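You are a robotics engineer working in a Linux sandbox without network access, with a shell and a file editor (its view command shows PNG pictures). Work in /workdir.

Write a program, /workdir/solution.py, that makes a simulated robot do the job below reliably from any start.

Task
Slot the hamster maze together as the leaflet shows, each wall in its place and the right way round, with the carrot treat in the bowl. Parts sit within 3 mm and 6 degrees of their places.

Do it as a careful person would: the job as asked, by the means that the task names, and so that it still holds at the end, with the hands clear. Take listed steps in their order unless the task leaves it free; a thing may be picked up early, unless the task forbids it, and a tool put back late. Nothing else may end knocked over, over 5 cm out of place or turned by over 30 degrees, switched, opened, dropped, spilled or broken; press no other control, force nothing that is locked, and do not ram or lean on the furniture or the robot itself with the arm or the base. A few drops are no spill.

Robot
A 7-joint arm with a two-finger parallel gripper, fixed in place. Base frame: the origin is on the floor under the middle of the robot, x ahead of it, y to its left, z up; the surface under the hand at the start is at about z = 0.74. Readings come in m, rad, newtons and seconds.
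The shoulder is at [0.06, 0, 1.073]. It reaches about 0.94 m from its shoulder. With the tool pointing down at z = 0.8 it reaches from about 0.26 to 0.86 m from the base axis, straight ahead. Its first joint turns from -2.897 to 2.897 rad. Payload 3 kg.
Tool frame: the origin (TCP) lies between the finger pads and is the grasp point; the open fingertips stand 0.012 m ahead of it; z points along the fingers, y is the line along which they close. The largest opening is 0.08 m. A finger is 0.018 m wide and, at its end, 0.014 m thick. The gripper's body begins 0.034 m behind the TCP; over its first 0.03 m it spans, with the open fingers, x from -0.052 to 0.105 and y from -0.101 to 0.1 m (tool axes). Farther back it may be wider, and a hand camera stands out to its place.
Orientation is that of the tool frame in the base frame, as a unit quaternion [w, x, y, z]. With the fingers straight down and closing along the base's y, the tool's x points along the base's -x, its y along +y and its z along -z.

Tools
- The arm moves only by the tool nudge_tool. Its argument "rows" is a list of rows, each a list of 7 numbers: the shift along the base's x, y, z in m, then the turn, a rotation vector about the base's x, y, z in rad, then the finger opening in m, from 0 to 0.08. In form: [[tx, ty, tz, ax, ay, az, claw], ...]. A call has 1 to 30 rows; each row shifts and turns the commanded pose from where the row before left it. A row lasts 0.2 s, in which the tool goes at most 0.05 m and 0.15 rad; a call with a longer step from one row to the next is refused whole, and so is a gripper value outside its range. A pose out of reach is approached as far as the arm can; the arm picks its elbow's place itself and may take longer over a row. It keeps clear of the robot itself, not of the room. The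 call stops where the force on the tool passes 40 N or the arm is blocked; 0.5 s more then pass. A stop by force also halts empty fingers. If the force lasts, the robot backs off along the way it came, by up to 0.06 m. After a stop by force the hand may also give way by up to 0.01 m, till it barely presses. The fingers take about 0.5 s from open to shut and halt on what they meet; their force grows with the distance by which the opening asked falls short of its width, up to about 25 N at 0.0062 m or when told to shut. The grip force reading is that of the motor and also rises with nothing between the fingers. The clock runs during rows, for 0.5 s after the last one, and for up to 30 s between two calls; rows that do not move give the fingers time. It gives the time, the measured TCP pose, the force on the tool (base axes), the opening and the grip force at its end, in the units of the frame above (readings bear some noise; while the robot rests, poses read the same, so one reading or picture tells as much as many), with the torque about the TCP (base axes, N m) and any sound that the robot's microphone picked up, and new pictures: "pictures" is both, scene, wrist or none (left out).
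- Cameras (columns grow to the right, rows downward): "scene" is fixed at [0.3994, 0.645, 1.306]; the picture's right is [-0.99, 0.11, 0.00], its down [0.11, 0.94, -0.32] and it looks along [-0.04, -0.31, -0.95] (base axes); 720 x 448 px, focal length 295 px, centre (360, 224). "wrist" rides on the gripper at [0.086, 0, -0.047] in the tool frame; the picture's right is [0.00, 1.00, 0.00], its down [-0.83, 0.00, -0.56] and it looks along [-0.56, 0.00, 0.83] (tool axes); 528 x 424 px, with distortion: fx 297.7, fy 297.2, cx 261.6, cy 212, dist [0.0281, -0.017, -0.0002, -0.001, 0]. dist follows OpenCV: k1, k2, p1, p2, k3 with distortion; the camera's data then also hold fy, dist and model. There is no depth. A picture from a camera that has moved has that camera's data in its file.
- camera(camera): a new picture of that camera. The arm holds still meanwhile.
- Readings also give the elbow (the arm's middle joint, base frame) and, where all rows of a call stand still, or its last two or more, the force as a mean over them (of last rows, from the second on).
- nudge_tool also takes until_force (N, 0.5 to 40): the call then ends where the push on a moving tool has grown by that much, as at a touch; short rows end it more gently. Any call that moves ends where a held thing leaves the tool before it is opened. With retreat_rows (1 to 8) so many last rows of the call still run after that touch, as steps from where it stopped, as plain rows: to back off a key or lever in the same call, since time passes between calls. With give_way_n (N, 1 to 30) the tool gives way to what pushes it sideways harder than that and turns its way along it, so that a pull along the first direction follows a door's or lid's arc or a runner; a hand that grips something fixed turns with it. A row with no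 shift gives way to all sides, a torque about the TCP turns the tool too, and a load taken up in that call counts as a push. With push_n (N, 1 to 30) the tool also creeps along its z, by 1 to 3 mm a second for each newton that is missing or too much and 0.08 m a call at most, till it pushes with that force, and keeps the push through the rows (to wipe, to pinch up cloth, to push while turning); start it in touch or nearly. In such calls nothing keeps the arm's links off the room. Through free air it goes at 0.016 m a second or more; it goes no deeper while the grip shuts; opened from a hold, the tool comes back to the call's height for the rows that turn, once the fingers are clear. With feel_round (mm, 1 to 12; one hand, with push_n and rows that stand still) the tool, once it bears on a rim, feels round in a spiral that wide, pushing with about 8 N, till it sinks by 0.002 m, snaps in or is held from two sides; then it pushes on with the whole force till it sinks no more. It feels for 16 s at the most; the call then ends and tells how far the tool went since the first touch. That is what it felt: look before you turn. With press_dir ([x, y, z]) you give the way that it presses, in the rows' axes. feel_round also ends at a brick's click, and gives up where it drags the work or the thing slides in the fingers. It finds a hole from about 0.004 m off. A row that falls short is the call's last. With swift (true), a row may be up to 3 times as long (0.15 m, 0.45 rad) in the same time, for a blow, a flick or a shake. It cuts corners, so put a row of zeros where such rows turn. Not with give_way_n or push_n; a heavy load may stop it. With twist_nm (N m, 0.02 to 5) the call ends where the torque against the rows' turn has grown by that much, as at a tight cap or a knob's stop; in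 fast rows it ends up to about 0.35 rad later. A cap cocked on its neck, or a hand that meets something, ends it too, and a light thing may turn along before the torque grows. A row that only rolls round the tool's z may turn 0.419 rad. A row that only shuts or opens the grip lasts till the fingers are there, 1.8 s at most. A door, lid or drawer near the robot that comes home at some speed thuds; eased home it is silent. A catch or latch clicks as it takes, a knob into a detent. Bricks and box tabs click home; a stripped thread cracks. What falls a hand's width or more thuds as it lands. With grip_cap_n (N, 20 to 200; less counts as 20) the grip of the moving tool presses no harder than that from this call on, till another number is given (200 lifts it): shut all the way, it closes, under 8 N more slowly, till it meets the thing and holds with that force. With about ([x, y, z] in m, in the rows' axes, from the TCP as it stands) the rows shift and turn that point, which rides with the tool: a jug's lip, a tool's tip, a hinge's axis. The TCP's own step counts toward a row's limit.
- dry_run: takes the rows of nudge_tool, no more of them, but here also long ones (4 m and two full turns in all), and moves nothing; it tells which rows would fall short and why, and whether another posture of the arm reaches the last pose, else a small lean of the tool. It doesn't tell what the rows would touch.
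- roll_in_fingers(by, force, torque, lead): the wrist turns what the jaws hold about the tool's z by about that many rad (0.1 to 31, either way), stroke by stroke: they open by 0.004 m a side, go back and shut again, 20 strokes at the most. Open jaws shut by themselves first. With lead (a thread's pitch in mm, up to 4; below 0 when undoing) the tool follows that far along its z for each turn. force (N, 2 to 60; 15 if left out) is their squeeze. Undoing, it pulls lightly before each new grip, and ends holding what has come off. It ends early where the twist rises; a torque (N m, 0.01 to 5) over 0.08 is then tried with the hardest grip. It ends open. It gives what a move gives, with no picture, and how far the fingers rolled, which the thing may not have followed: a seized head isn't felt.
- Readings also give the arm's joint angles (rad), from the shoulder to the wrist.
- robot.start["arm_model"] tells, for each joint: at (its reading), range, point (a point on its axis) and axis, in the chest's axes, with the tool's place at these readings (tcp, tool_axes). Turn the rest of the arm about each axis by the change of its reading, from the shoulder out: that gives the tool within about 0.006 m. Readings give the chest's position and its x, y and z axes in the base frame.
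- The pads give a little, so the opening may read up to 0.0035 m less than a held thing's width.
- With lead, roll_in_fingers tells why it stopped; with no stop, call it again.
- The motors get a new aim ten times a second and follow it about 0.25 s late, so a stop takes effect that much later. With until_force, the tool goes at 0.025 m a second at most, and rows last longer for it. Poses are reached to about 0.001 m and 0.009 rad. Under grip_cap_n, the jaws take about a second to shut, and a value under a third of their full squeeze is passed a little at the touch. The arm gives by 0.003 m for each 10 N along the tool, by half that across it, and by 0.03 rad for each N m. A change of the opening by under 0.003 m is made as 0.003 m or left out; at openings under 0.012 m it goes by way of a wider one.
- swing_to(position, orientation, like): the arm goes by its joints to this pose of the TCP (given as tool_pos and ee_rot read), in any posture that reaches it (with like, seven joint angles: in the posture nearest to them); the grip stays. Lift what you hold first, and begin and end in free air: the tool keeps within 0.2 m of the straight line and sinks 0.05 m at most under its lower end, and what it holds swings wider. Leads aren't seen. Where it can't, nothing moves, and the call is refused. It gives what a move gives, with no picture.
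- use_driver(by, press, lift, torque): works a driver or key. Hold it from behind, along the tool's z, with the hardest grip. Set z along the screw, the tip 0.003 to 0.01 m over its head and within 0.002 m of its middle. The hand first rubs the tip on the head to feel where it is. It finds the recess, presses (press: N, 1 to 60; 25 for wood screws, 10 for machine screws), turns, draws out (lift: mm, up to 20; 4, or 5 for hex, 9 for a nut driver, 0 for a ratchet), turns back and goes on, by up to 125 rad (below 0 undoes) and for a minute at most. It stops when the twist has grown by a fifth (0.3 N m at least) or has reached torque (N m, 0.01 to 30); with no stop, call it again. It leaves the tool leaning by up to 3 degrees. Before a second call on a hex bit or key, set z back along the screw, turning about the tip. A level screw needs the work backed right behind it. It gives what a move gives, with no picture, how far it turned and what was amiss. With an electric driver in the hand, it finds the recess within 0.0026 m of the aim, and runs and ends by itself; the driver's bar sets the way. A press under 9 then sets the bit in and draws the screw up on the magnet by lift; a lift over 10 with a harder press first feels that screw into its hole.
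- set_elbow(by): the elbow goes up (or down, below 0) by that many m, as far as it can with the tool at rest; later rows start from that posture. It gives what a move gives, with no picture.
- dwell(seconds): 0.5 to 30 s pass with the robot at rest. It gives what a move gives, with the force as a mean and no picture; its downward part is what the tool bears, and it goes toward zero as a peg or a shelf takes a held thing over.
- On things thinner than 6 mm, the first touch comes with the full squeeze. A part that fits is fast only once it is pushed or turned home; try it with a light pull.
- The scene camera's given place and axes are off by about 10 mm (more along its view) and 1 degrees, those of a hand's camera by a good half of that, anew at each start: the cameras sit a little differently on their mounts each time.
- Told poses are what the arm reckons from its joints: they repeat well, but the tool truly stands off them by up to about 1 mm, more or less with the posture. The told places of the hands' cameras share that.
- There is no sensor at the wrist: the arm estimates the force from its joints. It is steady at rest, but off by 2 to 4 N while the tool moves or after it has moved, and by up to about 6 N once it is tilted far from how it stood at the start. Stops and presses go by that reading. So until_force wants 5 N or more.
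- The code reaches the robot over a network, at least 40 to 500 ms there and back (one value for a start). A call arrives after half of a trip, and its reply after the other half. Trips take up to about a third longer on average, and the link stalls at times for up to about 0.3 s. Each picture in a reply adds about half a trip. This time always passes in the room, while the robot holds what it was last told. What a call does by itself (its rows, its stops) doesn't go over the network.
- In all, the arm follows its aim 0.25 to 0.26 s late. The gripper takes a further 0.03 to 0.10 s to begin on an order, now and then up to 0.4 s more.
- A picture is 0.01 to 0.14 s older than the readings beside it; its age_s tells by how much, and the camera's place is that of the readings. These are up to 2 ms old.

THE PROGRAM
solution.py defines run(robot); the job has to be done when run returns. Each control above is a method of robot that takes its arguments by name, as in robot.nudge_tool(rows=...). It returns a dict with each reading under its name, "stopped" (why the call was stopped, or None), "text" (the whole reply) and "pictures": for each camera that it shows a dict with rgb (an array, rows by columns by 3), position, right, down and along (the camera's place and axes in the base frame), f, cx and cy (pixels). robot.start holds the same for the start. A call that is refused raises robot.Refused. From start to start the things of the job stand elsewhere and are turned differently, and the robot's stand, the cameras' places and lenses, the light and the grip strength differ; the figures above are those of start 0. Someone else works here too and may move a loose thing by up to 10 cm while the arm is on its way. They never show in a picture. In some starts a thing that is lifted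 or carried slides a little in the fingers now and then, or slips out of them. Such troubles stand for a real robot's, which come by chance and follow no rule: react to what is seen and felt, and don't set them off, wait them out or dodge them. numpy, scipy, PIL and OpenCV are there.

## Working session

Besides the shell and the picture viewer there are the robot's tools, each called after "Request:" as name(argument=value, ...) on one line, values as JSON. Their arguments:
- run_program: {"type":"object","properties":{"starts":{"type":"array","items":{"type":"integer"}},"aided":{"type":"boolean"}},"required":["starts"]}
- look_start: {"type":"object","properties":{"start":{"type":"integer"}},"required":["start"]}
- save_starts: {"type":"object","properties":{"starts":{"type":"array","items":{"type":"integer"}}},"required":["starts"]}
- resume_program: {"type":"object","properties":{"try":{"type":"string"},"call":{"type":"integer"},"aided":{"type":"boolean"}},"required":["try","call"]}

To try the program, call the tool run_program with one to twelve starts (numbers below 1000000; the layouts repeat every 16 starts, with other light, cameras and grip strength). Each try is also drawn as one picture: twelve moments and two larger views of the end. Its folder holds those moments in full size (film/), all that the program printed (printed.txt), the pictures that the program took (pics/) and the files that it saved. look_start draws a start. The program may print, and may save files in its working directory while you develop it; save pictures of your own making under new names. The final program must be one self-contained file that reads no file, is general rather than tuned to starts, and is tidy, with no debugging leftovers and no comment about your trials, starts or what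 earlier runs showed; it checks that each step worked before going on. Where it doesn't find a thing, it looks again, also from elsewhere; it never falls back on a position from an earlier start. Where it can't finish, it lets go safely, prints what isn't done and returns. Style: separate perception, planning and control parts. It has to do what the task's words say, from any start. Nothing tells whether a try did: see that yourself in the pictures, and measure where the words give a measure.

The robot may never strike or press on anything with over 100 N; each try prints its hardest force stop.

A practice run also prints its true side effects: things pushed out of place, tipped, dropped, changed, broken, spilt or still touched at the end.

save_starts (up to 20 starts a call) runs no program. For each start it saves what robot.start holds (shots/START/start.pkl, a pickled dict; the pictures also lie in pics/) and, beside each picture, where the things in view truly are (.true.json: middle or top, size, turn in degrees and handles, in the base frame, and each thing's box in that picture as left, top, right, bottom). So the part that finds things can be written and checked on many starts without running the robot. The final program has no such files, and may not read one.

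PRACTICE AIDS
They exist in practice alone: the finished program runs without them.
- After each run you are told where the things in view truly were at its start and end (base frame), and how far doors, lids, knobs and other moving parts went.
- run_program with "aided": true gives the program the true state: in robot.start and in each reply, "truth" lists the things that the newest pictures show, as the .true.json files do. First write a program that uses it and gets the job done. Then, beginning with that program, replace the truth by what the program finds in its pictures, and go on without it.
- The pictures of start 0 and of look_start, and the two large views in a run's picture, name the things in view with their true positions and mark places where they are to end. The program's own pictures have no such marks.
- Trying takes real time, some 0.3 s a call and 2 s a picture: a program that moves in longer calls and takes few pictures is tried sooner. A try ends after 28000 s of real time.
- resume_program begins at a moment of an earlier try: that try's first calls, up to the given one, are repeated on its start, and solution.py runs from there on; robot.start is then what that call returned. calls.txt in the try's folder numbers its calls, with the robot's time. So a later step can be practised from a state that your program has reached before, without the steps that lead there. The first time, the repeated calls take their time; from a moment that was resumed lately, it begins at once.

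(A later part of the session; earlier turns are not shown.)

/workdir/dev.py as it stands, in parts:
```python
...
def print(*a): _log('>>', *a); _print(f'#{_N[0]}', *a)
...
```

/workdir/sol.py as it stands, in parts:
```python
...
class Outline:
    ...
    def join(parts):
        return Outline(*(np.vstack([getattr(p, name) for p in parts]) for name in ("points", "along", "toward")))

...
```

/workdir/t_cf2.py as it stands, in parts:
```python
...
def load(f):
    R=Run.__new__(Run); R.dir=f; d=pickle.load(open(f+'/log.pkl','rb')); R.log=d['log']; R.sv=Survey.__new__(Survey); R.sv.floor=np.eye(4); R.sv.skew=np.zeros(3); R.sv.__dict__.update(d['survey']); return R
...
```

```bash
cd /workdir && sed -n 330,734p src/70_job.py
```

```text
            return apply(inverse(goal) @ self.sight_load(), np.outer((-1, 1), part.shape.half * EX))[:, 2]
        return np.full(2, (self.arm.tool @ self.held.in_hand)[2, 3] - goal[2, 3])

    def sink(self, goal, entry):
        """Pushes the held part down into its place for as long as it makes headway. Returns its corners' rises."""
        arm, part = self.arm, self.held.part
        force, rises = 9.0 if isinstance(part, Wall) else 6.0, np.full(2, np.inf)
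        for tries_left in (3, 2, 1, 0):
            seated = (goal @ inverse(self.held.in_hand))[2, 3]
            if arm.aim[2, 3] < seated + 0.025 or not arm.lower(seated + 0.008, force):
                arm.lower(seated - 0.005, force, pace=0.002)
            before, rises = rises, self.rises(goal)
            caught_on_end = entry < 0.02 and np.ptp(rises) > 0.004
            stuck = rises.sum() > before.sum() - 0.002 and not caught_on_end
            if rises.max() < SEATED or isinstance(part, Post) or stuck or not tries_left:
                break
            if caught_on_end:
                nudge = (0.0012 * np.sign(rises[0] - rises[1]), 0, 0.004)
                arm.move(shifted(arm.aim, goal[:3, :3] @ nudge), rest=2)
            elif rises.max() < min(entry - 0.004, 0.025):
                self.work_in(goal, 0.0005, 0.0005)
            else:
                self.work_in(goal, 0.0012, 0.0015)
        return rises

    def seat(self, goal, entry):
        """Sets the held part, from above, into a place that it enters by `entry`. Returns the pose it has got to.

        A wall that sticks deep in the other walls' slits is left there, as drawing it out would lift them too.
        """
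        arm, part = self.arm, self.held.part
        hover = shifted(goal, (entry + 0.004) * EZ)
        for along, across in np.array(part.aims) * MM:
            self.bring(hover @ pose((along, across, 0)), 3)
            if isinstance(part, Carrot):
                arm.lower((goal @ inverse(self.held.in_hand))[2, 3])
                return goal
            rises = self.sink(goal, entry)
            if rises.max() < (SEATED if isinstance(part, Wall) else entry / 2):
                return goal
            if rises.max() < entry / 3 or rises.min() < SEATED and rises.max() < min(entry, 0.012) - 0.0015:
                return part.frame
            arm.move(shifted(arm.aim, (entry + 0.008 - rises.min()) * EZ), pace=0.01, rest=2)
        if isinstance(part, Wall):
            self.overview(part.shape, part)
        raise Trouble(f"the {part.name} does not go into its place")

    def press_home(self, wall):
        """Presses on a wall that stands too high in its place, its higher end first, and feels how high it is then."""
        arm, home, rises = self.arm, nearest_home(wall, self.survey.floor), []
        arm.opening = 0.0
        spots = [(wall.shape.bays[k], 0, wall.shape.height + FINGERTIP) for k in (0, -1)]
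        for spot in sorted(spots, key=lambda spot: -apply(wall.frame, spot)[2]):
            top = apply(home, spot)
            tool = min((tool_down(top, yaw * DEG) for yaw in range(-135, 180, 45)),
                       key=lambda tool: strain(shifted(tool, 0.004 * EZ), [0.0], self.obstacles(wall), self.reach)
                       + awkward(tool, self.reach))
            self.travel(at_height(tool, apply(wall.frame, spot)[2] + 0.02))
            arm.lower(top[2] - 0.004, 12.0)
            arm.press(15.0)
            rises.append(arm.tool[2, 3] - top[2])
            arm.move(shifted(arm.aim, 0.02 * EZ), rest=0)
        wall.frame = shifted(home, max(*rises, 0.0) * EZ)

    def straighten(self, post):
        """Sets a post that leans in its hole upright, by shutting the fingers on its head."""
        arm, home = self.arm, nearest_home(post, self.survey.floor)
        yaw = np.arctan2(post.frame[1, 2], post.frame[0, 2])
        tool = min((tool_down(apply(home, POST_HEAD_Z * EZ), yaw + turn) for turn in (0, np.pi)),
                   key=lambda tool: awkward(tool, self.reach))
        arm.opening = post.width + 0.024
        self.travel(shifted(tool, 0.04 * EZ))
        miss = difference(arm.aim, self.look().tool)[0]
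        arm.move(shifted(tool, miss), pace=0.01, until_force=6)
        arm.grip(0.0)
        arm.grip(post.width + LOOSE)
        arm.move(shifted(arm.aim, 0.04 * EZ), pace=0.01, rest=0)
        post.frame = home

    def plan_home(self, part):
        candidates = [(cost, hold) for cost, hold in holds(part) if in_sight(part, hold)]
        return plan_carry(part, candidates, homes(part, self.survey.floor), self.obstacles(part), self.reach)

    def carry_home(self, part, hold, goal):
        self.take(part, hold)
        self.carry_over(goal, part.entry)
        self.release(self.seat(goal, part.entry))

    # After a mishap

    def handy_slots(self, wall):
        """The free rack slots, first those from which a wall can be carried home."""
        def rank(slot):
            return self.planned_at(wall, slot, self.plan_home) is None, np.linalg.norm(slot[:2, 3])

        return sorted(free_slots(wall, self.others(wall)), key=rank)

    def rack(self):
        """Stands the held wall in the rack. It is first pressed on a rail, which sets it level in the fingers."""
        arm, wall, depth = self.arm, self.held.part, RAIL_Z - BOARD_Z
        in_hands = self.held.in_hand, self.held.gripped
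        for along, in_hand, slot in product((0, 0.02, -0.02), in_hands, self.handy_slots(wall)):
            self.held.in_hand, hold, slot = in_hand, inverse(in_hand), slot @ pose(along * EX)
            if feasible(slot @ hold, [wall.width + LOOSE], self.obstacles(wall), self.reach):
                break
        else:
            raise Trouble(f"no slot can be reached with the {wall.name}")
        on_rail = slot @ pose((0, np.mean(RAIL_SIDES), depth))
        self.carry_over(on_rail, 0.0)
        arm.lower((on_rail @ hold)[2, 3] - 0.012, 6.0)
        arm.press(10.0)
        view = self.survey.view(arm.look(), [])
        wall.frame = on_rail
        self.held = follow(wall, view)
        arm.move(shifted(arm.aim, 0.008 * EZ), pace=0.008, rest=2)
        self.seat(slot, depth)
        self.release(slot)
        wall.frame = self.read_slot(wall, slot)

    def set_down(self):
        """Lowers the held part where it is until it rests on something, and lets go."""
        arm = self.arm
        arm.lower((at_height(self.held.part.home, TABLE_Z) @ inverse(self.held.in_hand))[2, 3], 5.0)
        self.release(arm.tool @ self.held.in_hand)

    def put_back(self):
        """Puts a small part back where it was taken from."""
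        part = self.held.part
        self.carry_over(part.rest, part.entry)
        if isinstance(part, Post) and tilt(part.rest) < 10 * DEG:
            self.release(self.seat(part.rest, part.entry + 0.002))
        else:
            self.set_down()

    def let_go(self):
        """Frees the hand after a mishap. Returns whether the part's place is known afterwards."""
        arm, part = self.arm, self.held and self.held.part
        try:
            if isinstance(part, Wall) and part.least_gap < arm.gap < 1.5 * part.width:
                self.rack()
                return True
            if part and arm.gap > part.least_gap:
                (self.set_down if isinstance(part, Wall) else self.put_back)()
        except Trouble as trouble:
            print(f"{part.name}: {trouble}")
            if self.held and arm.gap > part.least_gap:
                self.set_down()
        self.dropped = self.held is not None
        if self.dropped:
            part.frame, self.held = arm.tool @ self.held.in_hand, None
        arm.grip(min(arm.gap + 0.02, WIDE_OPEN))
        arm.move(at_height(arm.aim, max(arm.aim[2, 3], 0.16)))
        return False

    # Small parts that can't be taken where they are

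    def planned_at(self, part, frame, plan):
        """The plan that there would be for a part if it were at another pose."""
        frame, part.frame = part.frame, frame
        result = plan(part)
        part.frame = frame
        return result

    def rake(self, part, plan):
        """Slides a small part to a place for which there is a plan, with a post that then goes back where it was."""
        arm = self.arm
        post = min((post for post in self.posts() if post is not part),
                   key=lambda post: np.linalg.norm(post.frame[:3, 3] - part.frame[:3, 3]))
        obstacles = fixed_boxes() + self.others(part, post)
        rakes = list(islice(plan_rakes(part, post, obstacles, self.reach), 12))
        if not rakes:
            raise Trouble(f"the {part.name} can't be reached")
        hold, way, end = next((rake for rake in rakes if self.planned_at(part, rake[2], plan)), rakes[0])
        self.take(post, hold)
        self.carry_over(way[0], BOWL_HEIGHT)
        self.bring(shifted(way[0], (BOWL_HEIGHT + 0.01) * EZ), 2)
        if not arm.lower((way[0] @ inverse(self.held.in_hand))[2, 3]):
            arm.move(*(shifted(arm.aim, frame[:3, 3] - way[0][:3, 3]) for frame in way[1:]), pace=0.03, until_force=7)
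            part.frame = end
        self.put_back()

    def rearrange(self, part, plan):
        """Puts a part down anew as planned, or first slides it to where that can be done."""
        planned = plan(part)
        if planned:
            hold, goal = planned
            self.take(part, hold)
            self.travel(shifted(goal @ inverse(self.held.in_hand), 0.015 * EZ))
            self.set_down()
        else:
            self.rake(part, plan)
        return False

    # Fallen walls

    def plan_pinch(self, wall):
        return plan_pinch(wall, free_slots(wall, self.others(wall)), self.obstacles(wall), self.reach)

    def plan_lifting(self, wall, holds_of):
        @cache
        def places():
            return [place for place in trestle_places(wall, self.survey.floor, obstacles)
                    if self.planned_at(wall, place, self.plan_pinch)]

        obstacles = self.obstacles(wall)
        return plan_lifting(holds_of(wall, obstacles), places, obstacles, self.reach) if lying(wall.frame) else None

    def lift_clear(self):
        """Raises the held wall a little, and aside if it would catch on something on its way up."""
        arm, wall = self.arm, self.held.part
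        raised = shifted(arm.aim, 0.015 * EZ)
        aside = way_up(raised, arm.gap, wall_box(wall.shape, self.held.in_hand), self.obstacles(wall))
        if arm.move(raised, shifted(raised, aside + 0.005 * EZ), pace=0.008, until_force=6):
            raise Trouble(f"the {wall.name} is caught on something")

    def pinch(self, wall, tool, opening, hold):
        """Takes a fallen wall by its faces and stands it in the rack. It lines up with the fingers as they rise."""
        arm = self.arm
        arm.opening = opening
        self.travel(shifted(tool, APPROACH * wall.frame[:3, 2]))
        if arm.move(tool, pace=0.01, until_force=6):
            raise Trouble(f"the fingers met something at the {wall.name}")
        arm.grip(0.0)
        arm.move(shifted(tool, 0.015 * EZ), pace=0.008)
        if arm.move(shifted(arm.aim, -wall.shape.height * tool[2, 2] * EZ), pace=0.01, until_force=6):
            raise Trouble(f"the {wall.name} is caught on something")
        self.clasp(wall)
        self.held = Held(wall, inverse(hold))
        self.lift_clear()
        self.rack()

    def lay_on_trestle(self, wall, tool, hold, width, place):
        """Lifts a lying wall by its edges onto the standing walls, where it can be taken by its faces."""
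        arm = self.arm
        arm.opening = edge_opening(width)
        self.travel(shifted(tool, 0.04 * EZ))
        tool = shifted(tool, difference(arm.aim, self.look(wall).tool)[0])
        if arm.move(shifted(tool, 0.008 * EZ), pace=0.01, until_force=6):
            raise Trouble(f"the fingers met something at the {wall.name}")
        arm.lower(tool[2, 3] - 0.006, 5.0, pace=0.001)
        arm.grip(0.0)
        if abs(arm.gap - width) > 0.005:
            raise Trouble(f"the {wall.name} is not in the fingers")
        self.held = Held(wall, inverse(hold))
        arm.move(shifted(arm.aim, 0.008 * EZ), pace=0.008)
        self.lift_clear()
        self.carry_over(place, 0.0)
        self.set_down()
        self.follow_up(wall)

    def touch(self, first):
        """Brings the shut fingers down beside a fallen wall."""
        self.arm.opening = 0.0
        self.travel(shifted(first, 0.04 * EZ))
        if self.arm.move(first, pace=0.008, until_force=6):
            raise Trouble("the fingers met something on their way down")

    def back_off(self, way):
        back = shifted(self.arm.aim, -0.004 * way)
        self.arm.move(back, shifted(back, 0.04 * EZ), pace=0.01, rest=0)

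    def shove(self, wall, path, end):
        """Pushes a fallen wall along with the shut fingers."""
        arm = self.arm
        self.touch(path[0])
        arm.move(*path[1:], pace=0.004, until_force=6)
        wall.frame = shifted(end, difference(arm.aim, path[-1])[0] * (1, 1, 0))
        self.back_off(unit(difference(path[1], path[0])[0]))
        self.follow_up(wall)

    def right(self, wall, arc, way):
        """Presses on the end of a wedged wall and takes it upright, so that it drops into its slot."""
        arm = self.arm
        self.touch(shifted(arc[0], -RUN_UP * way))
        arm.move(shifted(arc[0], RUN_UP * way), pace=0.002, until_force=6)
        arm.rub([shifted(arm.aim, difference(tool, arc[0])[0]) for tool in arc[1:]], 7.0, way)
        self.back_off(way)
        self.find(wall)

    def follow_up(self, wall):
        """Looks where a fallen wall has got to after it was moved."""
        frame = self.look_over(wall, self.overview(wall.shape, wall), wall.frame)
        if frame is None:
            raise Trouble(f"the {wall.name} is not where it was put")
        wall.frame = frame

    def remedies(self, wall):
        """Steps toward standing a fallen wall in its rack again: the surest means first, or a shove that allows it."""
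        obstacles, others = self.obstacles(wall), self.others(wall)
        if planned := plan_righting(wall, obstacles, self.reach):
            yield self.right, planned
        shoves = plan_shoves(wall, obstacles, self.reach)
        for plan, act in ((self.plan_pinch, self.pinch),
                          (partial(self.plan_lifting, holds_of=edge_holds), self.lay_on_trestle),
                          (partial(self.plan_lifting, holds_of=slit_holds), self.lay_on_trestle)):
            if planned := plan(wall):
                yield act, planned
            if planned := next((shove for shove in shoves if self.planned_at(wall, shove[1], plan)), None):
                yield self.shove, planned
        least = openness(wall, wall.frame, others) + MM
        if shoves := [(path, end) for path, end in shoves if len(path) < 12 and openness(wall, end, others) > least]:
            yield self.shove, max(shoves, key=lambda shove: openness(wall, shove[1], others))

    def rescue(self, wall):
        """Takes one step with a fallen wall. What has been tried twice at the same place is passed over."""
        if CROSS not in self.before:
            self.before[CROSS] = self.overview(CROSS, wall)
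        self.latest, middle = {}, apply(wall.frame, wall.middle)
        tries = sum(np.linalg.norm(place - middle) < 0.005 for place in self.tried)
        remedies = list(islice(self.remedies(wall), tries // 2 + 1))
        if not remedies:
            raise Trouble(f"the {wall.name} can't be reached")
        self.tried.append(middle)
        act, planned = remedies[tries // 2 % len(remedies)]
        act(wall, *planned)

    # The order of work

    def advance(self, part):
        """Takes one step toward bringing a part home. Returns whether its place is known afterwards."""
        obstacles = self.obstacles(part)
        if isinstance(part, (Wall, Post)) and above_home(part, self.survey.floor):
            (self.press_home if isinstance(part, Wall) else self.straighten)(part)
            return self.check(part)
        if isinstance(part, Wall):
            if slot_at(part.frame) is None:
                self.rescue(part)
                return True
            if not self.before or abs((inverse(part.rest) @ part.frame)[1, 3]) > 0.01:
                self.before = {part.shape: self.latest.get(part.shape) or self.overview(part.shape)}
            part.rest = part.frame
        if isinstance(part, Bowl) and tilt(part.frame) > 50 * DEG:
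            return self.rearrange(part, lambda bowl: plan_tipping(bowl, obstacles, self.reach))
        if plan := self.plan_home(part):
            self.carry_home(part, *plan)
            return self.check(part)
        if isinstance(part, Post):
            places = [place for place in resting_places(part, obstacles)
                      if self.planned_at(part, place, self.plan_home)]
            return self.rearrange(part, lambda post: plan_carry(post, holds(post), places, obstacles, self.reach))
        if not isinstance(part, Wall):
            self.rake(part, self.plan_home)
            return False
        plan = plan_carry(part, holds(part), self.handy_slots(part)[:1], obstacles, self.reach)
        if not plan:
            raise Trouble(f"the {part.name} can't be reached")
        self.take(part, plan[0])
        self.rack()
        return True

    def fit(self, part, known=True):
        """Brings a part home, whatever happens to it on the way. Returns whether it is there."""
        known, self.before, self.tried = known and part.frame is not None, {}, []
        for attempt in range(ATTEMPTS + 1):
            try:
                if not known:
                    self.find(part)
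                if at_home(part, self.survey.floor):
                    return True
                if attempt < ATTEMPTS:
                    known = self.advance(part)
            except Trouble as trouble:
                print(f"{part.name}: {trouble}")
                known = self.let_go()
                if part.frame is None:
                    break
        return False

    def recheck_posts(self):
        """Work on one post can tip the other in its hole, so each is looked at again after the other was touched."""
        for post in self.posts() * 3:
            seen = self.check(post)
            if seen and at_home(post, self.survey.floor):
                return
            self.done.remove(post)
            if not self.fit(post, seen):
                return
            self.done.append(post)

    def prepare(self):
        self.find_maze_floor()
        for shape in (CROSS, LONG):
            self.read_rack(shape)
        self.read_stands()

    def build(self):
        self.prepare()
        for part in self.parts:
            if part not in self.done:
                if not self.fit(part):
                    break
                self.done.append(part)
        else:
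            self.recheck_posts()
        self.go_to_look(FLOOR_VIEWS)


def run(robot):
    job = Job(robot)
    try:
        job.build()
    except Trouble as trouble:
        print(trouble)
    left = [part.name for part in job.parts if part not in job.done]
    print(f"Not in place: {', '.join(left)}." if left else "The maze is complete.")
```

```bash
cd /workdir && awk '{printf "%s%s ", ($1%10==0? "\n" $1 "@" $2 " " : ""), substr($4,1,1)}' runs/070_start228/calls.txt | tail -28; sed -n 380,384p runs/070_start228/calls.txt; ls runs/070_start228 runs/070_start228/pics | head -20; ls runs/070_start228/pics | wc -l
```

```text
200@408.2 n c n c n c n c n n 
210@419.7 c n n n c n c n c n 
220@454.3 n n c n n n n n c n 
230@474.6 c n c n c n n c n n 
240@487.0 c n n n n c n c n c 
250@521.4 n n n c n n n n c n 
260@542.6 c n c n c n c n n n 
270@557.7 c n c n c n n n c n 
280@596.8 n n n c n c n c n c 
290@612.8 n n n s c n c n c n 
300@643.8 n n n c n n n n c n 
310@666.6 c n c n c n n c n n 
320@682.1 n c n c n c n n n n 
330@701.6 c n n c n c n c n n 
340@721.4 n c n n n c n c n n 
350@740.7 n c n n c n c n n c 
360@759.2 n n n c n c n n n c 
370@779.4 n n c n c n c n n n 
380@797.5 c n n n c n c n n n 
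390@830.3 c n n n n c n c n c 
400@856.2 n c n n c n n n c n 
410@872.0 c n c n n n c n n s 
420@892.6 c n c n n c n n n c 
430@913.1 n c n s c n n n c n 
440@932.7 n c n c n c n n n n 
450@946.8 c n c n c n n n c n 
460@969.6 n c n c n c n n n n 
470@984.9 n c n c n c n c n 380 797.5 s camera
381 798.9 s nudge_tool
382 800.7 s nudge_tool
383 803.9 s nudge_tool
384 804.3 s camera
runs/070_start228:
calls.txt
film
film.png
pics
printed.txt
solution.py

runs/070_start228/pics:
000_scene.json
000_scene.png
000_wrist.json
000_wrist.png
002_wrist.json
002_wrist.png
005_wrist.json
005_wrist.png
007_wrist.json
007_wrist.png
010_wrist.json
338
```

```bash
cd /workdir && ls runs/070_start228/pics | grep png | sed -n 118,146p | tr '\n' ' '; cat mont.py | head -20; python - <<'E'
import json,glob,numpy as np
fs=sorted(glob.glob('/workdir/runs/070_start228/pics/*_wrist.json'))
a=np.radians(-45);R=np.array([[np.cos(a),-np.sin(a),0],[np.sin(a),np.cos(a),0],[0,0,1]])
for f in fs[112:150]:
    d=json.load(open(f)); p=(np.array(d['position'])-[.6655,.274,.765])@R
    print(f[-14:-11],np.round(p*1000,1),np.round(np.array(d['along'])@R,3))
E
```

```text
371_wrist.png 376_wrist.png 379_wrist.png 381_wrist.png 383_wrist.png 388_wrist.png 392_wrist.png 394_wrist.png 398_wrist.png 401_wrist.png 403_wrist.png 407_wrist.png 411_wrist.png 413_wrist.png 417_wrist.png 420_wrist.png 422_wrist.png 424_wrist.png 428_wrist.png 433_wrist.png 435_wrist.png 439_wrist.png 445_wrist.png 447_wrist.png 449_wrist.png 451_wrist.png 454_wrist.png 458_wrist.png 460_wrist.png import sys
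from PIL import Image
def mont(files, out, cols=3, scale=1.0):
    ims=[Image.open(f).convert('RGB') for f in files]
    ims=[i.resize((int(i.width*scale),int(i.height*scale)),Image.LANCZOS) for i in ims]
    w=max(i.width for i in ims);h=max(i.height for i in ims)
    rows=(len(ims)+cols-1)//cols
    M=Image.new('RGB',(w*cols,h*rows))
    for k,i in enumerate(ims): M.paste(i,((k%cols)*w,(k//cols)*h))
    M.save(out)
if __name__=='__main__':
    mont(sys.argv[4:],sys.argv[1],int(sys.argv[2]),float(sys.argv[3]))
359 [ 185.5 -136.8   85.8] [-0.003  0.694 -0.72 ]
362 [ 184.7 -137.    68. ] [ 0.003  0.695 -0.718]
367 [ 220.1 -164.   351.6] [-0.238  0.518 -0.822]
369 [  8.9 -52.5 382.9] [ 0.264  0.216 -0.94 ]
371 [140.   -1.7 195.1] [ 0.563  0.004 -0.826]
376 [185.1 -71.1  92. ] [-0.001  0.567 -0.824]
379 [-59.5 -76.  228.4] [-0.002  0.567 -0.824]
381 [-60.  -76.1 182.5] [-0.002  0.567 -0.824]
383 [-59.9 -76.3 181.2] [-0.002  0.567 -0.824]
388 [-59.5 -75.9 107.6] [-0.002  0.567 -0.824]
392 [ 220.8 -163.9  352. ] [-0.235  0.515 -0.824]
394 [  8.8 -51.9 382.9] [ 0.268  0.211 -0.94 ]
398 [230.4 -74.8  91.8] [-0.001  0.563 -0.827]
401 [-120.1  -78.9  227.8] [ 0.001  0.563 -0.826]
403 [-120.2  -79.3  181.8] [ 0.001  0.563 -0.826]
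407 [-119.6  -79.7  107.6] [ 0.001  0.563 -0.826]
411 [ 220.6 -164.5  351.1] [-0.236  0.519 -0.822]
413 [  8.8 -52.3 382.9] [ 0.268  0.21  -0.94 ]
417 [ 275.2 -121.6   83.1] [-0.003  0.562 -0.827]
420 [  60.4 -127.1  219.7] [-0.004  0.562 -0.827]
422 [  60.5 -126.2  173. ] [-0.004  0.562 -0.828]
424 [  59.  -126.4  172.7] [ 0.008  0.563 -0.827]
428 [  60.5 -125.6   98.9] [-0.004  0.562 -0.827]
433 [ 220.2 -163.2  351.6] [-0.236  0.516 -0.823]
435 [  8.  -52.1 383.5] [ 0.272  0.208 -0.939]
439 [ 365.5 -131.3   60. ] [-0.002  0.81  -0.587]
445 [ 180.2 -130.2   73.8] [-0.001  0.811 -0.585]
447 [ 180.4 -130.7   76.1] [-0.003  0.81  -0.587]
449 [ 183.5 -130.    78.4] [ 0.004  0.81  -0.587]
451 [ 186.5 -130.6   77.3] [-0.003  0.809 -0.587]
454 [ 184.9 -129.6   59.5] [ 0.003  0.813 -0.583]
458 [ 220.1 -164.4  351.3] [-0.239  0.517 -0.822]
460 [  8.6 -52.3 383.2] [ 0.264  0.212 -0.941]
462 [140.1  -1.5 196.5] [ 0.559  0.001 -0.829]
466 [185.  -68.7  91.2] [-0.002  0.564 -0.826]
471 [120.3 -75.7 226.3] [-0.002  0.565 -0.825]
473 [120.4 -75.9 181. ] [-0.002  0.564 -0.826]
476 [120.3 -75.4 107. ] [-0.002  0.564 -0.826]
```

```bash
cd /workdir && python - <<'E'
import json,glob,numpy as np
fs=sorted(glob.glob('/workdir/runs/070_start228/pics/*_wrist.json'))
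a=np.radians(-45);R=np.array([[np.cos(a),-np.sin(a),0],[np.sin(a),np.cos(a),0],[0,0,1]])
print(len(fs))
out=[]
for f in fs[88:114]+fs[150:]:
    d=json.load(open(f)); p=(np.array(d['position'])-[.6655,.274,.765])@R
    out.append(f"{f[-14:-11]}:{p[0]*1000:.1f},{p[1]*1000:.1f},{p[2]*1000:.0f}")
print('  '.join(out))
E
```

```text
168
285:220.1,-163.6,352  287:8.8,-51.6,383  289:140.6,-0.9,196  294:320.0,-137.2,67  299:314.9,-137.5,81  301:314.0,-137.8,83  303:321.1,-137.8,85  305:319.5,-137.5,84  308:319.7,-137.1,66  312:220.3,-164.0,352  314:8.5,-52.9,383  316:140.4,-1.3,195  321:319.9,-137.5,66  326:315.7,-138.7,80  328:314.7,-138.8,81  330:319.7,-138.7,84  332:320.1,-138.9,66  338:220.5,-163.8,352  340:8.8,-52.5,382  342:140.1,-1.3,195  348:319.4,-138.1,68  353:179.9,-137.2,82  355:179.4,-137.7,84  357:184.8,-136.9,86  359:185.5,-136.8,86  362:184.7,-137.0,68  480:220.3,-164.5,352  482:9.1,-52.3,384  485:-240.2,-171.3,163  489:-240.4,-171.0,121  492:89.9,-196.1,166  494:90.3,-194.7,141  496:90.2,-195.3,141  502:37.4,-185.8,192  504:140.1,-186.1,192  506:-286.7,-153.4,163  510:-286.2,-152.6,121  513:-126.8,-194.8,165  515:-125.9,-194.2,141  517:-126.1,-194.5,140  523:-178.4,-185.3,192  525:-74.7,-185.5,192  528:37.3,-186.0,192  530:140.8,-185.6,192
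```

```bash
cd /workdir && sed -n 1,300p src/50_plan.py
```

```text
# ----------------------------------------------------------------------------------------------
# Planning
# ----------------------------------------------------------------------------------------------

def tool_down(position, yaw=0.0, lean=0.0):
    """Fingers down, closing along x with the camera toward -y; then leant (camera lower) and turned about z."""
    down = np.array([[0, -1, 0, 0], [-1, 0, 0, 0], [0, 0, -1, 0], [0, 0, 0, 1.0]])
    return pose(position, yaw * EZ) @ pose(rotvec=lean * EX) @ down


def camera_at(position, yaw=0.0, lean=0.0):
    return tool_down(position, yaw, lean) @ pose(-MOUNT[:3, 3])


def yaw_of(tool):
    return np.arctan2(-tool[1, 1], -tool[0, 1])


def viewpoint(target, distance, yaw=0.0, lean=0.0, swing=0.0):
    """The tool pose that shows the target from a distance, clear of the fingers; `swing` takes it round to one side."""
    tool = tool_down(target, yaw, lean) @ pose(-MOUNT[:3, 3] - distance * np.array([-0.45, 0, 0.89]))
    return turned(tool, swing * pose(rotvec=yaw * EZ)[:3, 1], target)


class Reach:
    """The arm's kinematics with the elbow straight up, for poses in the board frame."""

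    MARGINS = np.array([0.1, 0.1, 0.1, 0.12, 0.2, 0.15, 0.15])
    LEAST_BEND, NEAREST, MIDDLE = 0.7, 0.26, 0.5

    def __init__(self, start):
        model = start["arm_model"]
        self.chest = pose(start["chest position"])
        self.points, self.axes, self.at = (np.array(model[key], float) for key in ("point", "axis", "at"))
        self.axes = unit(self.axes)
        self.tool = pose(model["tcp"], Rotation.from_matrix(np.array(model["tool_axes"]).T).as_rotvec())
        self.low, self.high = np.array(model["range"]).T + [self.MARGINS, -self.MARGINS]
        self.low[3] = self.LEAST_BEND
        self.board = np.eye(4)

    def forward(self, joints):
        """The tool's pose in the chest's frame, and its Jacobian."""
        frame, points, axes = np.eye(4), [], []
        for point, axis, angle in zip(self.points, self.axes, joints - self.at):
            points.append(apply(frame, point))
            axes.append(frame[:3, :3] @ axis)
            step = pose(rotvec=angle * axis)
            step[:3, 3] = point - step[:3, :3] @ point
            frame = frame @ step
        frame = frame @ self.tool
        return frame, np.hstack([np.cross(axes, frame[:3, 3] - np.array(points)), axes]).T

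    def bearing(self, target):
        position = (inverse(self.chest) @ self.board @ target)[:3, 3] - self.points[0]
        return np.arctan2(position[1], position[0])

    def roll(self, target):
        """About where the last joint stands for this pose."""
        closing = (self.board @ target)[:3, 1]
        middle = (self.low[6] + self.high[6]) / 2
        roll = self.bearing(target) + np.arctan2(closing[0], closing[1])
        return (roll - middle + np.pi) % (2 * np.pi) - np.pi + middle

    def joints(self, target):
        """Joint angles that reach the pose with room to spare, or None."""
        goal = inverse(self.chest) @ self.board @ target
        if np.linalg.norm(goal[:2, 3]) < self.NEAREST:
            return None
        joints = np.clip([self.bearing(target), 0.4, 0, 1.8, 0, 0.9, self.roll(target)], self.low, self.high)
        for _ in range(25):
            frame, jacobian = self.forward(joints)
            error = np.concatenate(difference(goal, frame))
            if np.abs(error).max() < 5e-4:
                return joints
            jacobian[:, 2] = 0
            step = jacobian.T @ np.linalg.solve(jacobian @ jacobian.T + 1e-4 * np.eye(6), error)
            joints = np.clip(joints + step / max(1, np.abs(step).max() / 0.4), self.low, self.high)
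        return None

    def easy(self, target):
        """The pose, moved toward the middle of the arm's range as far as needed to be easily reached, or None."""
        shoulder = apply(inverse(self.board) @ self.chest, self.points[0])
        outward = (target[:3, 3] - shoulder) * (1, 1, 0)
        way = unit(outward) * np.sign(self.MIDDLE - np.linalg.norm(outward))
        for distance in np.arange(0, 0.16, 0.015):
            joints = self.joints(shifted(target, distance * way))
            if joints is not None and joints[3] > 1.0:
                return shifted(target, distance * way)
        return None

    def lifted(self, joints, height):
        """The poses through which the shoulder lifts the tool to a height, as the other joints come off their ends."""
        way, ease = [], np.clip(joints, self.low, self.high) - joints
        for turn in np.arange(0.05, 1.0, 0.05):
            tool, _ = self.forward(joints + min(turn / 0.2, 1) * ease - turn * np.eye(7)[1])
            way.append(inverse(self.board) @ self.chest @ tool)
            if way[-1][2, 3] > height:
                break
        return way

    def route(self, start, goal, step=np.inf):
        """Poses from start to goal, at most about `step` apart, that turn the wrist the way its last joint allows."""
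        turn = (self.bearing(goal) - self.roll(goal)) - (self.bearing(start) - self.roll(start))
        shift, rest = difference(goal, turned(start, turn * EZ))
        rest = pose(rotvec=-turn * EZ)[:3, :3] @ rest
        here = start[:3, 3]
        count = 1 + int(max(abs(turn) / 2.0, (np.linalg.norm(shift) + 0.13 * abs(turn)) / step))
        return [shifted(turned(turned(start, k * rest, here), k * turn * EZ, here), k * shift)
                for k in np.arange(1, count + 1) / count]


def box_points(box, spacing):
    axes = [np.linspace(-half, half, max(int(np.ceil(2 * half / spacing)), 1) + 1) for half in box.half]
    points = np.stack(np.meshgrid(*axes), axis=-1).reshape(-1, 3)
    return apply(box.frame, points[np.any(np.abs(points) > box.half - 1e-9, axis=1)])


HAND_POINTS = np.vstack([box_points(Box.between(low, high), 0.008) for low, high in (
    ((-0.020, -0.101, -0.110), (0.020, 0.101, -0.034)),
    ((-0.052, -0.030, -0.110), (0.035, 0.030, -0.044)),
    ((0.065, -0.022, -0.110), (0.125, 0.022, -0.058)),
    ((0.082, -0.008, -0.058), (0.090, 0.008, -0.046)),
    ((-0.050, -0.050, -0.200), (0.050, 0.050, -0.110)))])
LEAFLET_ROOM = Box.between((-0.25, 0.225, -0.1), (0.35, 0.5, 0.26))
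STEEPEST_LEAN = 68 * DEG
APPROACH, RUN_UP, SHOVE_STEP, SKIM = 0.038, 0.006, 0.004, 0.0016


@cache
def finger_points(opening):
    return np.vstack([box_points(box, 0.004) for box in finger_boxes(np.eye(4), opening)])


def room_for_hand(tool, openings, obstacles, margin):
    """The least gap between the hand and the obstacles as it comes straight down to a pose; below 0 if too tight."""
    fingers = np.vstack([finger_points(opening) for opening in openings])
    points = apply(tool, np.vstack([HAND_POINTS, fingers]))
    margins = np.repeat([margin, 0.0015], [len(HAND_POINTS), len(fingers)])
    near, room = [box for box in obstacles + [LEAFLET_ROOM] if box.distance(tool[:3, 3]) < 0.25], np.inf
    for (rise, step), box in product(((0.0, 17), (0.0, 1), (0.02, 1), (0.04, 1), (0.07, 1)), near):
        room = min(room, np.min(box.distance(points[::step] + rise * EZ) - margins[::step]))
        if room < 0:
            break
    return room


def travel_heights(way, opening, load, obstacles):
    """How high the TCP has to be along a way for the hand and its load (boxes in the tool frame) to clear all."""
    cell, corner = 0.004, np.array([-0.9, -0.9])
    skyline = np.full((450, 450), TABLE_Z, np.float32)
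    for corners in sorted((box_points(box, np.inf) for box in obstacles), key=lambda corners: corners[:, 2].max()):
        hull = cv2.convexHull(np.int32((corners[:, :2] - corner) / cell))
        cv2.fillConvexPoly(skyline, hull, float(corners[:, 2].max()))
    skyline = ndimage.maximum_filter(skyline, 9)
    points = np.vstack([HAND_POINTS] + [box_points(box, 0.015) for box in finger_boxes(np.eye(4), opening)]
                       + [box_points(box, 0.015) for box in load])
    heights = []
    for tool in way:
        x, y, z = apply(tool, points).T
        rows, columns = np.clip(np.int32(([y, x] - corner[:, None]) / cell), 0, len(skyline) - 1)
        heights.append(np.max(skyline[rows, columns] - z) + tool[2, 3] + 0.015)
    return np.array(heights)


def clears(wall, hold):
    """Whether the hand's body and camera keep clear of the wall that it holds."""
    return wall_box(wall.shape, np.eye(4)).distance(apply(hold, HAND_POINTS)).min() > 0.008


def holds(part):
    """Ways to hold a part, as (cost, the tool's pose in the part's frame)."""
    found = []
    if isinstance(part, Wall):
        for yaw, along, lean, depth in product((90, -90), (0, 5, -5, 10, -10, 30, -30, 40, -40, 50, -50, 60, -60),
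                                               (0, 10, 20, 30), (20, 11)):
            hold = tool_down((along * MM, 0, part.shape.height - depth * MM), yaw * DEG, lean * DEG)
            if clears(part, hold):
                found.append((abs(along) / 30 + lean / 8 + (20 - depth) / 8, hold))
    elif isinstance(part, Post):
        found += [(0, tool_down(POST_NECK_Z * EZ, yaw * DEG)) for yaw in range(0, 360, 15)]
        leans = np.array([0, 20, -20, 45, -45, 55, -55, 65, -65, 88, -88])
        for yaw, lean, back in product(range(0, 360, 30), leans, (0, 8.5, 10)):
            if lean or not back:
                grip = (0, -np.sign(lean) * back * MM, POST_HEAD_Z - 0.004 * (abs(lean) < 30))
                hold = pose(rotvec=yaw * DEG * EZ) @ tool_down(grip, 0, lean * DEG)
                found.append((2 + abs(lean) / 60 + back / 10, hold))
    else:
        bowl = isinstance(part, Bowl)
        fingertip = BOWL_HEIGHT - 0.0125 if bowl else CARROT_SIDE / 2 - 0.007
        yaws = ([(yaw, 0) for yaw in range(0, 360, 15)] if bowl else
                [(yaw + skew, abs(skew) / 15) for yaw in range(0, 360, 90) for skew in (0, 7, -7, 18, -18)])
        for lean in np.array([0, 15, -15, 23, -23, 32, -32, 45, -45]) * DEG:
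            z = fingertip + 0.012 * np.cos(lean) + 0.009 * abs(np.sin(lean))
            for yaw, cost in yaws:
                hold = pose(rotvec=yaw * DEG * EZ) @ tool_down((0, -0.008 * np.sin(lean), z), 0, lean)
                found.append((cost + abs(lean) / (25 * DEG), hold))
    return found


def homes(part, floor):
    """The poses in which a part is at home."""
    if isinstance(part, Wall):
        turns = (0, 180) if part.symmetric else (0,)
    else:
        turns = range(0, 360, 90 if isinstance(part, Carrot) else 15)
    return [floor @ part.home @ pose(rotvec=turn * DEG * EZ) for turn in turns]


def nearest_home(part, floor):
    return min(homes(part, floor), key=lambda home: np.linalg.norm(difference(home, part.frame)[1]))


def at_home(part, floor):
    home = nearest_home(part, floor)
    shift = apply(part.frame, part.middle) - apply(home, part.middle)
    if isinstance(part, Wall):
        return above_home(part, floor) and shift[2] < 0.0022 and abs(part.frame[2, 0]) < DEG
    return np.linalg.norm(shift) < 0.002 and tilt(part.frame) < 5 * DEG


def above_home(part, floor):
    """Whether a wall or a post has entered its place, though it may lean or not be right down."""
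    feet = np.outer((-1, 1), part.shape.half * EX) if isinstance(part, Wall) else np.zeros((1, 3))
    offsets = apply(inverse(nearest_home(part, floor)) @ part.frame, feet) - feet
    return (np.abs(offsets[:, :2]).max() < 0.004 and offsets[:, 2].max() < part.entry - 0.001
            and tilt(part.frame) < 10 * DEG)


def slot_at(frame):
    """The place in a rack slot where a wall at about this pose stands, or None."""
    for slot, turn in product(RACKS[LONG] + RACKS[CROSS], (0, np.pi)):
        slot = slot @ pose(rotvec=turn * EZ)
        (along, across, up), (roll, pitch, yaw) = difference(inverse(slot) @ frame, np.eye(4))
        upright = abs(roll) < 8 * DEG and max(abs(pitch), abs(yaw)) < DEG
        if upright and abs(along) < 0.06 and max(abs(across), abs(up)) < 0.003:
            return slot @ pose(along * EX)
    return None


def free_slots(wall, obstacles):
    """The poses in which a wall can be stood in its rack."""
    slots = [slot @ pose(rotvec=turn * EZ) for slot in RACKS[wall.shape] for turn in (0, np.pi)]
    return [slot for slot in slots
            if all(box.distance(box_points(wall_box(wall.shape, slot), 0.01)).min() > 0.008 for box in obstacles)]


def open_width(part):
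    return part.width + (0.020 if isinstance(part, Wall) else 0.016)


def way_out(part):
    """The first shift of a gripped part. A leaning post may reach through a doorway and is drawn out lengthwise."""
    leaning = isinstance(part, Post) and 15 * DEG < tilt(part.frame) < 70 * DEG
    return 0.09 * part.frame[:3, 2] if leaning else 0.015 * EZ


def way_up(tool, opening, load, obstacles):
    """The small sideways shift after which the hand and its load (a box in the tool frame) rise past everything."""
    def room(shift):
        gaps = [distance_from(obstacles, points + shift + rise * EZ).min() for rise in np.arange(0.005, 0.12, 0.015)]
        return min(*gaps, 0.005) - 0.1 * np.linalg.norm(shift)

    points = apply(tool, np.vstack([HAND_POINTS, finger_points(opening), box_points(load, 0.004)]))
    return max(0 * EZ, *0.009 * compass(8), key=room)


def strain(tool, openings, obstacles, reach, margin=0.006):
    """What it costs to be tight for room, at arm's length, or with the wrist so straight that it may flip over.

    It is infinite where the hand can't get to.
    """
    room = room_for_hand(tool, openings, obstacles, margin) if -tool[2, 2] > np.cos(STEEPEST_LEAN) else -1
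    postures = [reach.joints(shifted(tool, rise * EZ)) for rise in (0, 0.13)] if room >= 0 else [None]
    if any(joints is None for joints in postures):
        return np.inf
    elbow, twist, wrist = postures[0][3:6]
    return 0.5 * max(0.0, 1 - room / 0.005) + 10 * max(0.0, 0.95 - elbow) + 3 * max(0.0, 0.25 - wrist * np.cos(twist))


def feasible(tool, openings, obstacles, reach, margin=0.006):
    return strain(tool, openings, obstacles, reach, margin) < np.inf


def awkward(tool, reach):
    """What it costs to have the wrist turned far, or the tool leaning."""
    lean = np.arccos(-np.clip(tool[2, 2], -1, 1))
    return 0.25 * (reach.roll(tool) + 0.8) ** 2 + lean / (60 * DEG) + 3 * abs(tool[2, 1])


def plan_carry(part, candidates, goals, obstacles, reach):
    """The best hold with which the part can be taken and set at one of the goals: (hold, goal) or None."""
    best_cost, best = np.inf, None
    for cost, hold in sorted(((cost + awkward(part.frame @ hold, reach), hold) for cost, hold in candidates),
                             key=lambda item: item[0]):
        if cost >= best_cost:
            break
        cost += strain(part.frame @ hold, (open_width(part), part.width), obstacles, reach)
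        for goal in sorted(goals, key=lambda goal: awkward(goal @ hold, reach)):
            total = cost + 0.3 * awkward(goal @ hold, reach)
            if total >= best_cost:
```

```bash
cd /workdir && cat tl.py ed.py; sed -n 1,40p t_reach.py; ls shots | head -40 | tr '\n' ' '
```

```text
import pickle,json,glob,time,sys,numpy as np
from sol import *
from PIL import Image
np.set_printoptions(precision=2,suppress=True,linewidth=170)
LAY={0:(-127,-614,-45),1:(-127,-714,-45),2:(-127,-564,-90),3:(-177,-664,-45),4:(-277,-664,-45),5:(-227,-664,-45),6:(-227,-664,-45),7:(-177,-664,-45),8:(-227,-664,-45),9:(-127,-614,-45),10:(-177,-614,-45),11:(-127,-614,-45),12:(-127,-664,-45),13:(-77,-614,-90),14:(-227,-614,-45),15:(-127,-614,-45)}
def trueboard(i):
    x,y,a=LAY[i%16]; return pose((0,0,.765),a*DEG*EZ)@pose((-x*MM,-y*MM,0))
def err(T,ref=np.eye(4)):
    d,r=difference(inverse(ref)@T,np.eye(4)); return np.r_[d*1000,r/DEG]
class Run:
    def __init__(s,name):
        s.dir=glob.glob(f'/workdir/runs/{name}*')[0]; d=pickle.load(open(s.dir+'/log.pkl','rb')); s.log=d['log']
        s.sv=Survey.__new__(Survey); s.sv.floor=np.eye(4); s.sv.skew=np.zeros(3); s.sv.__dict__.update(d['survey']); s.start=int(s.dir.split('start')[-1].split('_')[0])
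    def pic(s,k):
        e=s.log[k]; p=dict(list(e['pictures'].values())[0]); p['rgb']=cv2.imdecode(p['rgb'],1); return Picture(p,e['gap'])
    def parts(s,k):
        P=leaflet_parts()
        F=list(s.log[k]['frames'])
        if F[9][0]!=P[9].name: F[9],F[10]=F[10],F[9]
        for p,(n,f) in zip(P,F): p.frame=f
        return P
    def view(s,k,but=None):
        P=s.parts(k)
        if k>4: s.sv.board=s.log[k].get('board',s.sv.board); s.sv.floor=s.log[k]['floor']
        return s.sv.view(s.pic(k),[b for i,p in enumerate(P) if p.frame is not None and i!=but for b in p.boxes(p.frame)])
    def truth(s,k,name):
        return [dict(t,c=apply(inverse(s.sv.board),t['centre'])*1000) for t in s.log[k]['truth'] or [] if name in t['name']]
def sheet(ims,out='v/a.png',cols=3,scale=1):
    ims=[cv2.resize(np.clip(i,0,255).astype(np.uint8),None,fx=scale,fy=scale,interpolation=cv2.INTER_CUBIC if scale>1 else cv2.INTER_AREA) for i in ims]
    h=max(i.shape[0] for i in ims); w=max(i.shape[1] for i in ims); M=np.zeros((h*(-(-len(ims)//cols)),w*min(cols,len(ims)),3),np.uint8)
    for k,i in enumerate(ims): M[k//cols*h:k//cols*h+i.shape[0],k%cols*w:k%cols*w+i.shape[1]]=i if i.ndim==3 else i[...,None]
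    Image.fromarray(M).save(out)
def dots(view,pts,im=None,col=(255,0,255),scale=1):
    im=cv2.resize(view.picture.rgb,None,fx=scale,fy=scale,interpolation=cv2.INTER_CUBIC) if im is None else im
    for x,y in (view.picture.project(view.eye,pts)+.5)*scale-.5:
        if 0<=x<im.shape[1]-1 and 0<=y<im.shape[0]-1: im[int(round(y)),int(round(x))]=col
    return im
def sub(path, old, new):
    s=open(path).read(); assert s.count(old)==1, (path, old[:60], s.count(old)); open(path,'w').write(s.replace(old,new))
def between(path, start, end, new):
    s=open(path).read(); i=s.index(start); j=s.index(end,i) if end else len(s); open(path,'w').write(s[:i]+new+s[j:])
B,K,S,P,L,A,J=('src/'+n+'.py' for n in '10_base 20_kit 30_see 40_parts 50_plan 60_arm 70_job'.split())
from tl import *
i=1
s=pickle.load(open(f'shots/{i}/start.pkl','rb')); B=trueboard(i); R=Reach(s); R.board=B; R.low[3]=.45
f,sh=RACKS[LONG][3],LONG
for along in (.03,.04,.06):
  for yaw,lean in ((90,0),(90,10),(90,15),(-90,-10),(-90,-20),(-90,-25)):
    out=[]
    for side in (0,2,4):
        T=f@turned(tool_down((along,0,sh.height-.009),yaw*DEG,lean*DEG),side*DEG*EX,(0,0,0))
        q=[R.joints(shifted(T,r*EZ)) for r in (0,.05,.11)]
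        out.append(' '.join('  - ' if x is None else '%.2f'%x[3] for x in q))
    print('  ',along,yaw,lean,out,q[0])
0 1 10 1003 1012 11 12 13 14 15 16 17 18 19 2 20 21 22 29 3 36 4 5 50001 50004 52 6 7 8 9 
```

```bash
cd /workdir && sed -n 300,316p src/50_plan.py; grep -n "def in_sight" -A12 src/*.py; grep -n "def follow" -A12 src/40_parts.py | head -40; grep -n "class Held" -A22 src/40_parts.py | head -80; grep -n "^==\| take\| rack\|>>" runs/063_start212/log.txt | cut -c1-130 | sed -n 8,40p
```

```text
            if total >= best_cost:
                break
            total += strain(goal @ hold, [part.width + LOOSE], obstacles, reach)
            if total < best_cost:
                best_cost, best = total, (hold, as_held(part, goal, hold))
    return best


def edge_hold(cost, frame, x, z, width, yaw=0, roll=0, leans=(0, 8)):
    """Holds of a lying wall by two edges that are `width` apart, on either side of the spot (x, z) on its face.

    Each is (cost, the tool's pose, the tool's pose in the wall's frame, width).
    """
    up, depth = np.sign(frame[2, 1]), max(0.002, (width / 2 + 0.008) * np.sin(abs(roll) * DEG))
    tips = pose((x, up * THICKNESS / 2, z), -up * 90 * DEG * EX) @ pose(-depth * EZ, roll * DEG * EY)
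    for turn, lean in product((0, 180), np.unique(np.outer((-1, 1), leans))):
        corner = np.sign(lean) * FINGER_HALF * (abs(lean) > 15)
src/40_parts.py:587:def in_sight(part, hold):
src/40_parts.py-588-    """Whether the camera has a good view of a wall's top edge or a post's shaft, when the part is held like this."""
src/40_parts.py-589-    if isinstance(part, Wall):
src/40_parts.py-590-        return abs(hold[2, 0]) < 5 * DEG and hold[0, 3] * hold[0, 0] < 0.062
src/40_parts.py-591-    return not isinstance(part, Post) or hold[2, 0] < 5 * DEG
src/40_parts.py-592-
src/40_parts.py-593-
575:def follow(part, view):
576-    """Begins to follow a part that has just been gripped, as far as the camera can see it.
577-
578-    A post that is gripped by its neck needs no following, as its head keeps it from sliding.
579-    """
580-    in_hand = clamped(part, inverse(view.tool) @ part.frame)
581-    by_neck = isinstance(part, Post) and view.picture.gap < POST_RADIUS + POST_HEAD_RADIUS
582-    if by_neck or isinstance(part, Carrot) or not in_sight(part, inverse(in_hand)):
583-        return Held(part, in_hand)
584-    return HeldWall(part, in_hand, view) if isinstance(part, Wall) else HeldRound(part, in_hand)
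585-
586-
587-def in_sight(part, hold):
489:class Held:
490-    """A part in the fingers. `in_hand` is its pose in the tool frame, `sag` the room it needs below if it slides."""
491-
492-    def __init__(self, part, in_hand):
493-        self.part, self.sag = part, part.sag
494-        self.in_hand = self.gripped = in_hand
495-        self.pivot = inverse(self.gripped)[:3, 3]
496-
497-    def slid(self, along, up, turn):
498-        return self.gripped @ pose(self.pivot + (along, 0, up), turn * EY) @ pose(-self.pivot)
499-
500-    def measure(self, view):
501-        """Brings `in_hand` up to date. Returns False if the part has moved too far to be followed."""
502-        return True
503-
504-
505:class HeldRound(Held):
506-    """Follows a bowl or a post in the fingers by its edges."""
507-
508-    def measure(self, view):
509-        def fit(starts, spread):
510-            return fit_pose(cues, [view.tool @ start for start in starts], spread, self.pivot)
511-
512-        cues = cues_of(self.part, [view])
513-        turns = np.arange(-9, 10, 3) if isinstance(self.part, Post) else (-8, 0, 8)
514-        frame, share = fit([self.gripped], (0.0007, 0.0003, 0.0007, 0.01, 0.01, 0))
515-        if share < 0.75:
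516-            starts = [self.slid(0, up * MM, turn * DEG) for up in range(-15, 4, 3) for turn in turns]
517-            moved = fit([self.in_hand] + starts, (0.0015, 0.0003, 0.0015, 0.01, 0.03, 0))
518-            if moved[1] > share + 0.1:
519-                frame, share = moved
520-        if share > 0.3:
521-            self.in_hand = inverse(view.tool) @ frame
522-        return True
523-
524-
525:class HeldWall(Held):
526-    """Follows a wall in the fingers by the pattern of its corrugated top edge, which the camera sees from close by."""
527-
528-    def __init__(self, part, in_hand, view):
529-        super().__init__(part, in_hand)
530-        shape = part.shape
531-        self.camera = inverse(view.tool) @ view.eye
532-        xs = np.arange(-shape.half + 0.003, shape.half - 0.003, 0.0004)
533-        self.strip = np.stack(np.meshgrid(xs, np.array([-1.1, 0, 1.1]) * MM, shape.height), axis=-1)[:, :, 0]
534-        pixels = view.picture.project(self.camera, apply(self.gripped, self.strip))
535-        keep = view.picture.contains(pixels[1], 6) & (np.abs(xs - self.pivot[0]) > 0.014)
536-        if shape is LONG:
537-            keep &= np.min(np.abs(xs[:, None] - shape.slots), axis=1) > 0.006
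538-        self.strip = self.strip[:, keep]
539-        self.slip = np.zeros(3)
540-        self.pattern = self.read(view.picture, self.slip[None])[0][0]
541-
542-    def read(self, picture, slips):
543-        """The top edge's pattern for each slip (along, up, turn), and where it lies in the picture."""
544-        x, y, z = np.moveaxis(self.strip - self.pivot, -1, 0)
545-        along, up, turn = slips.T[..., None, None]
546-        cos, sin = np.cos(turn), np.sin(turn)
547-        points = np.stack(np.broadcast_arrays(along + cos * x + sin * z, y, up - sin * x + cos * z), axis=-1)
117: take c[-302.9   61.    25. ] yaw 0.0 roll 0.0 pitch -0.0 hold [ 0.  0. 62.] lean -0 
140:== green long wall (call 125)
141: take c[-303.   11.   25.] yaw 0.0 roll 0.0 pitch -0.0 hold [ 0.  0. 62.] lean -0 
166:== yellow long wall (call 145)
167: take c[-303.  111.   25.] yaw 0.0 roll 0.0 pitch -0.0 hold [ 0.  0. 62.] lean -0 
193:== white cross wall (call 166)
198: take c[185.   15.9  19. ] yaw 90.0 roll 0.0 pitch -0.0 hold [-5.  0. 50.] lean -0 
224:== red cross wall (call 192)
225: take c[320.   16.1  19. ] yaw 90.0 roll 0.0 pitch -0.0 hold [-60.   0.  50.] lean 10 
230: rack
251: take c[185.  17.  19.] yaw 90.0 roll 0.0 pitch -0.0 hold [-5.  0. 50.] lean -0 
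276:== brown cross wall (call 238)
277: take c[230.  16.  19.] yaw 90.0 roll 0.0 pitch -0.0 hold [-5.  0. 50.] lean -0 
303:== pink cross wall (call 259)
304: take c[275.  16.  19.] yaw 90.0 roll 0.0 pitch -0.0 hold [-50.   0.  50.] lean -0 
331:== brown cross wall (call 281)
332: take c[365.  16.  19.] yaw 90.0 roll 0.0 pitch -0.0 hold [-50.   0.  59.] lean 20 
337: rack
355: take c[185.   16.8  19. ] yaw 90.0 roll 0.0 pitch -0.0 hold [-5.  0. 50.] lean -0 
377:== red post (call 322)
378: take c[-300.  -109.    44.5] yaw 0.0 roll 0.0 pitch -0.0 hold [ 0.   0.  89.7] lean -0 
424:== green post (call 375)
425: take c[-360.  -109.    44.5] yaw 0.0 roll 0.0 pitch -0.0 hold [ 0.   0.  89.7] lean -0 
449:>> The maze is complete.
```

Request:
save_starts(starts=[228])

```text
shots/228: start.pkl, pics/000_scene.true.json, pics/000_wrist.true.json
```

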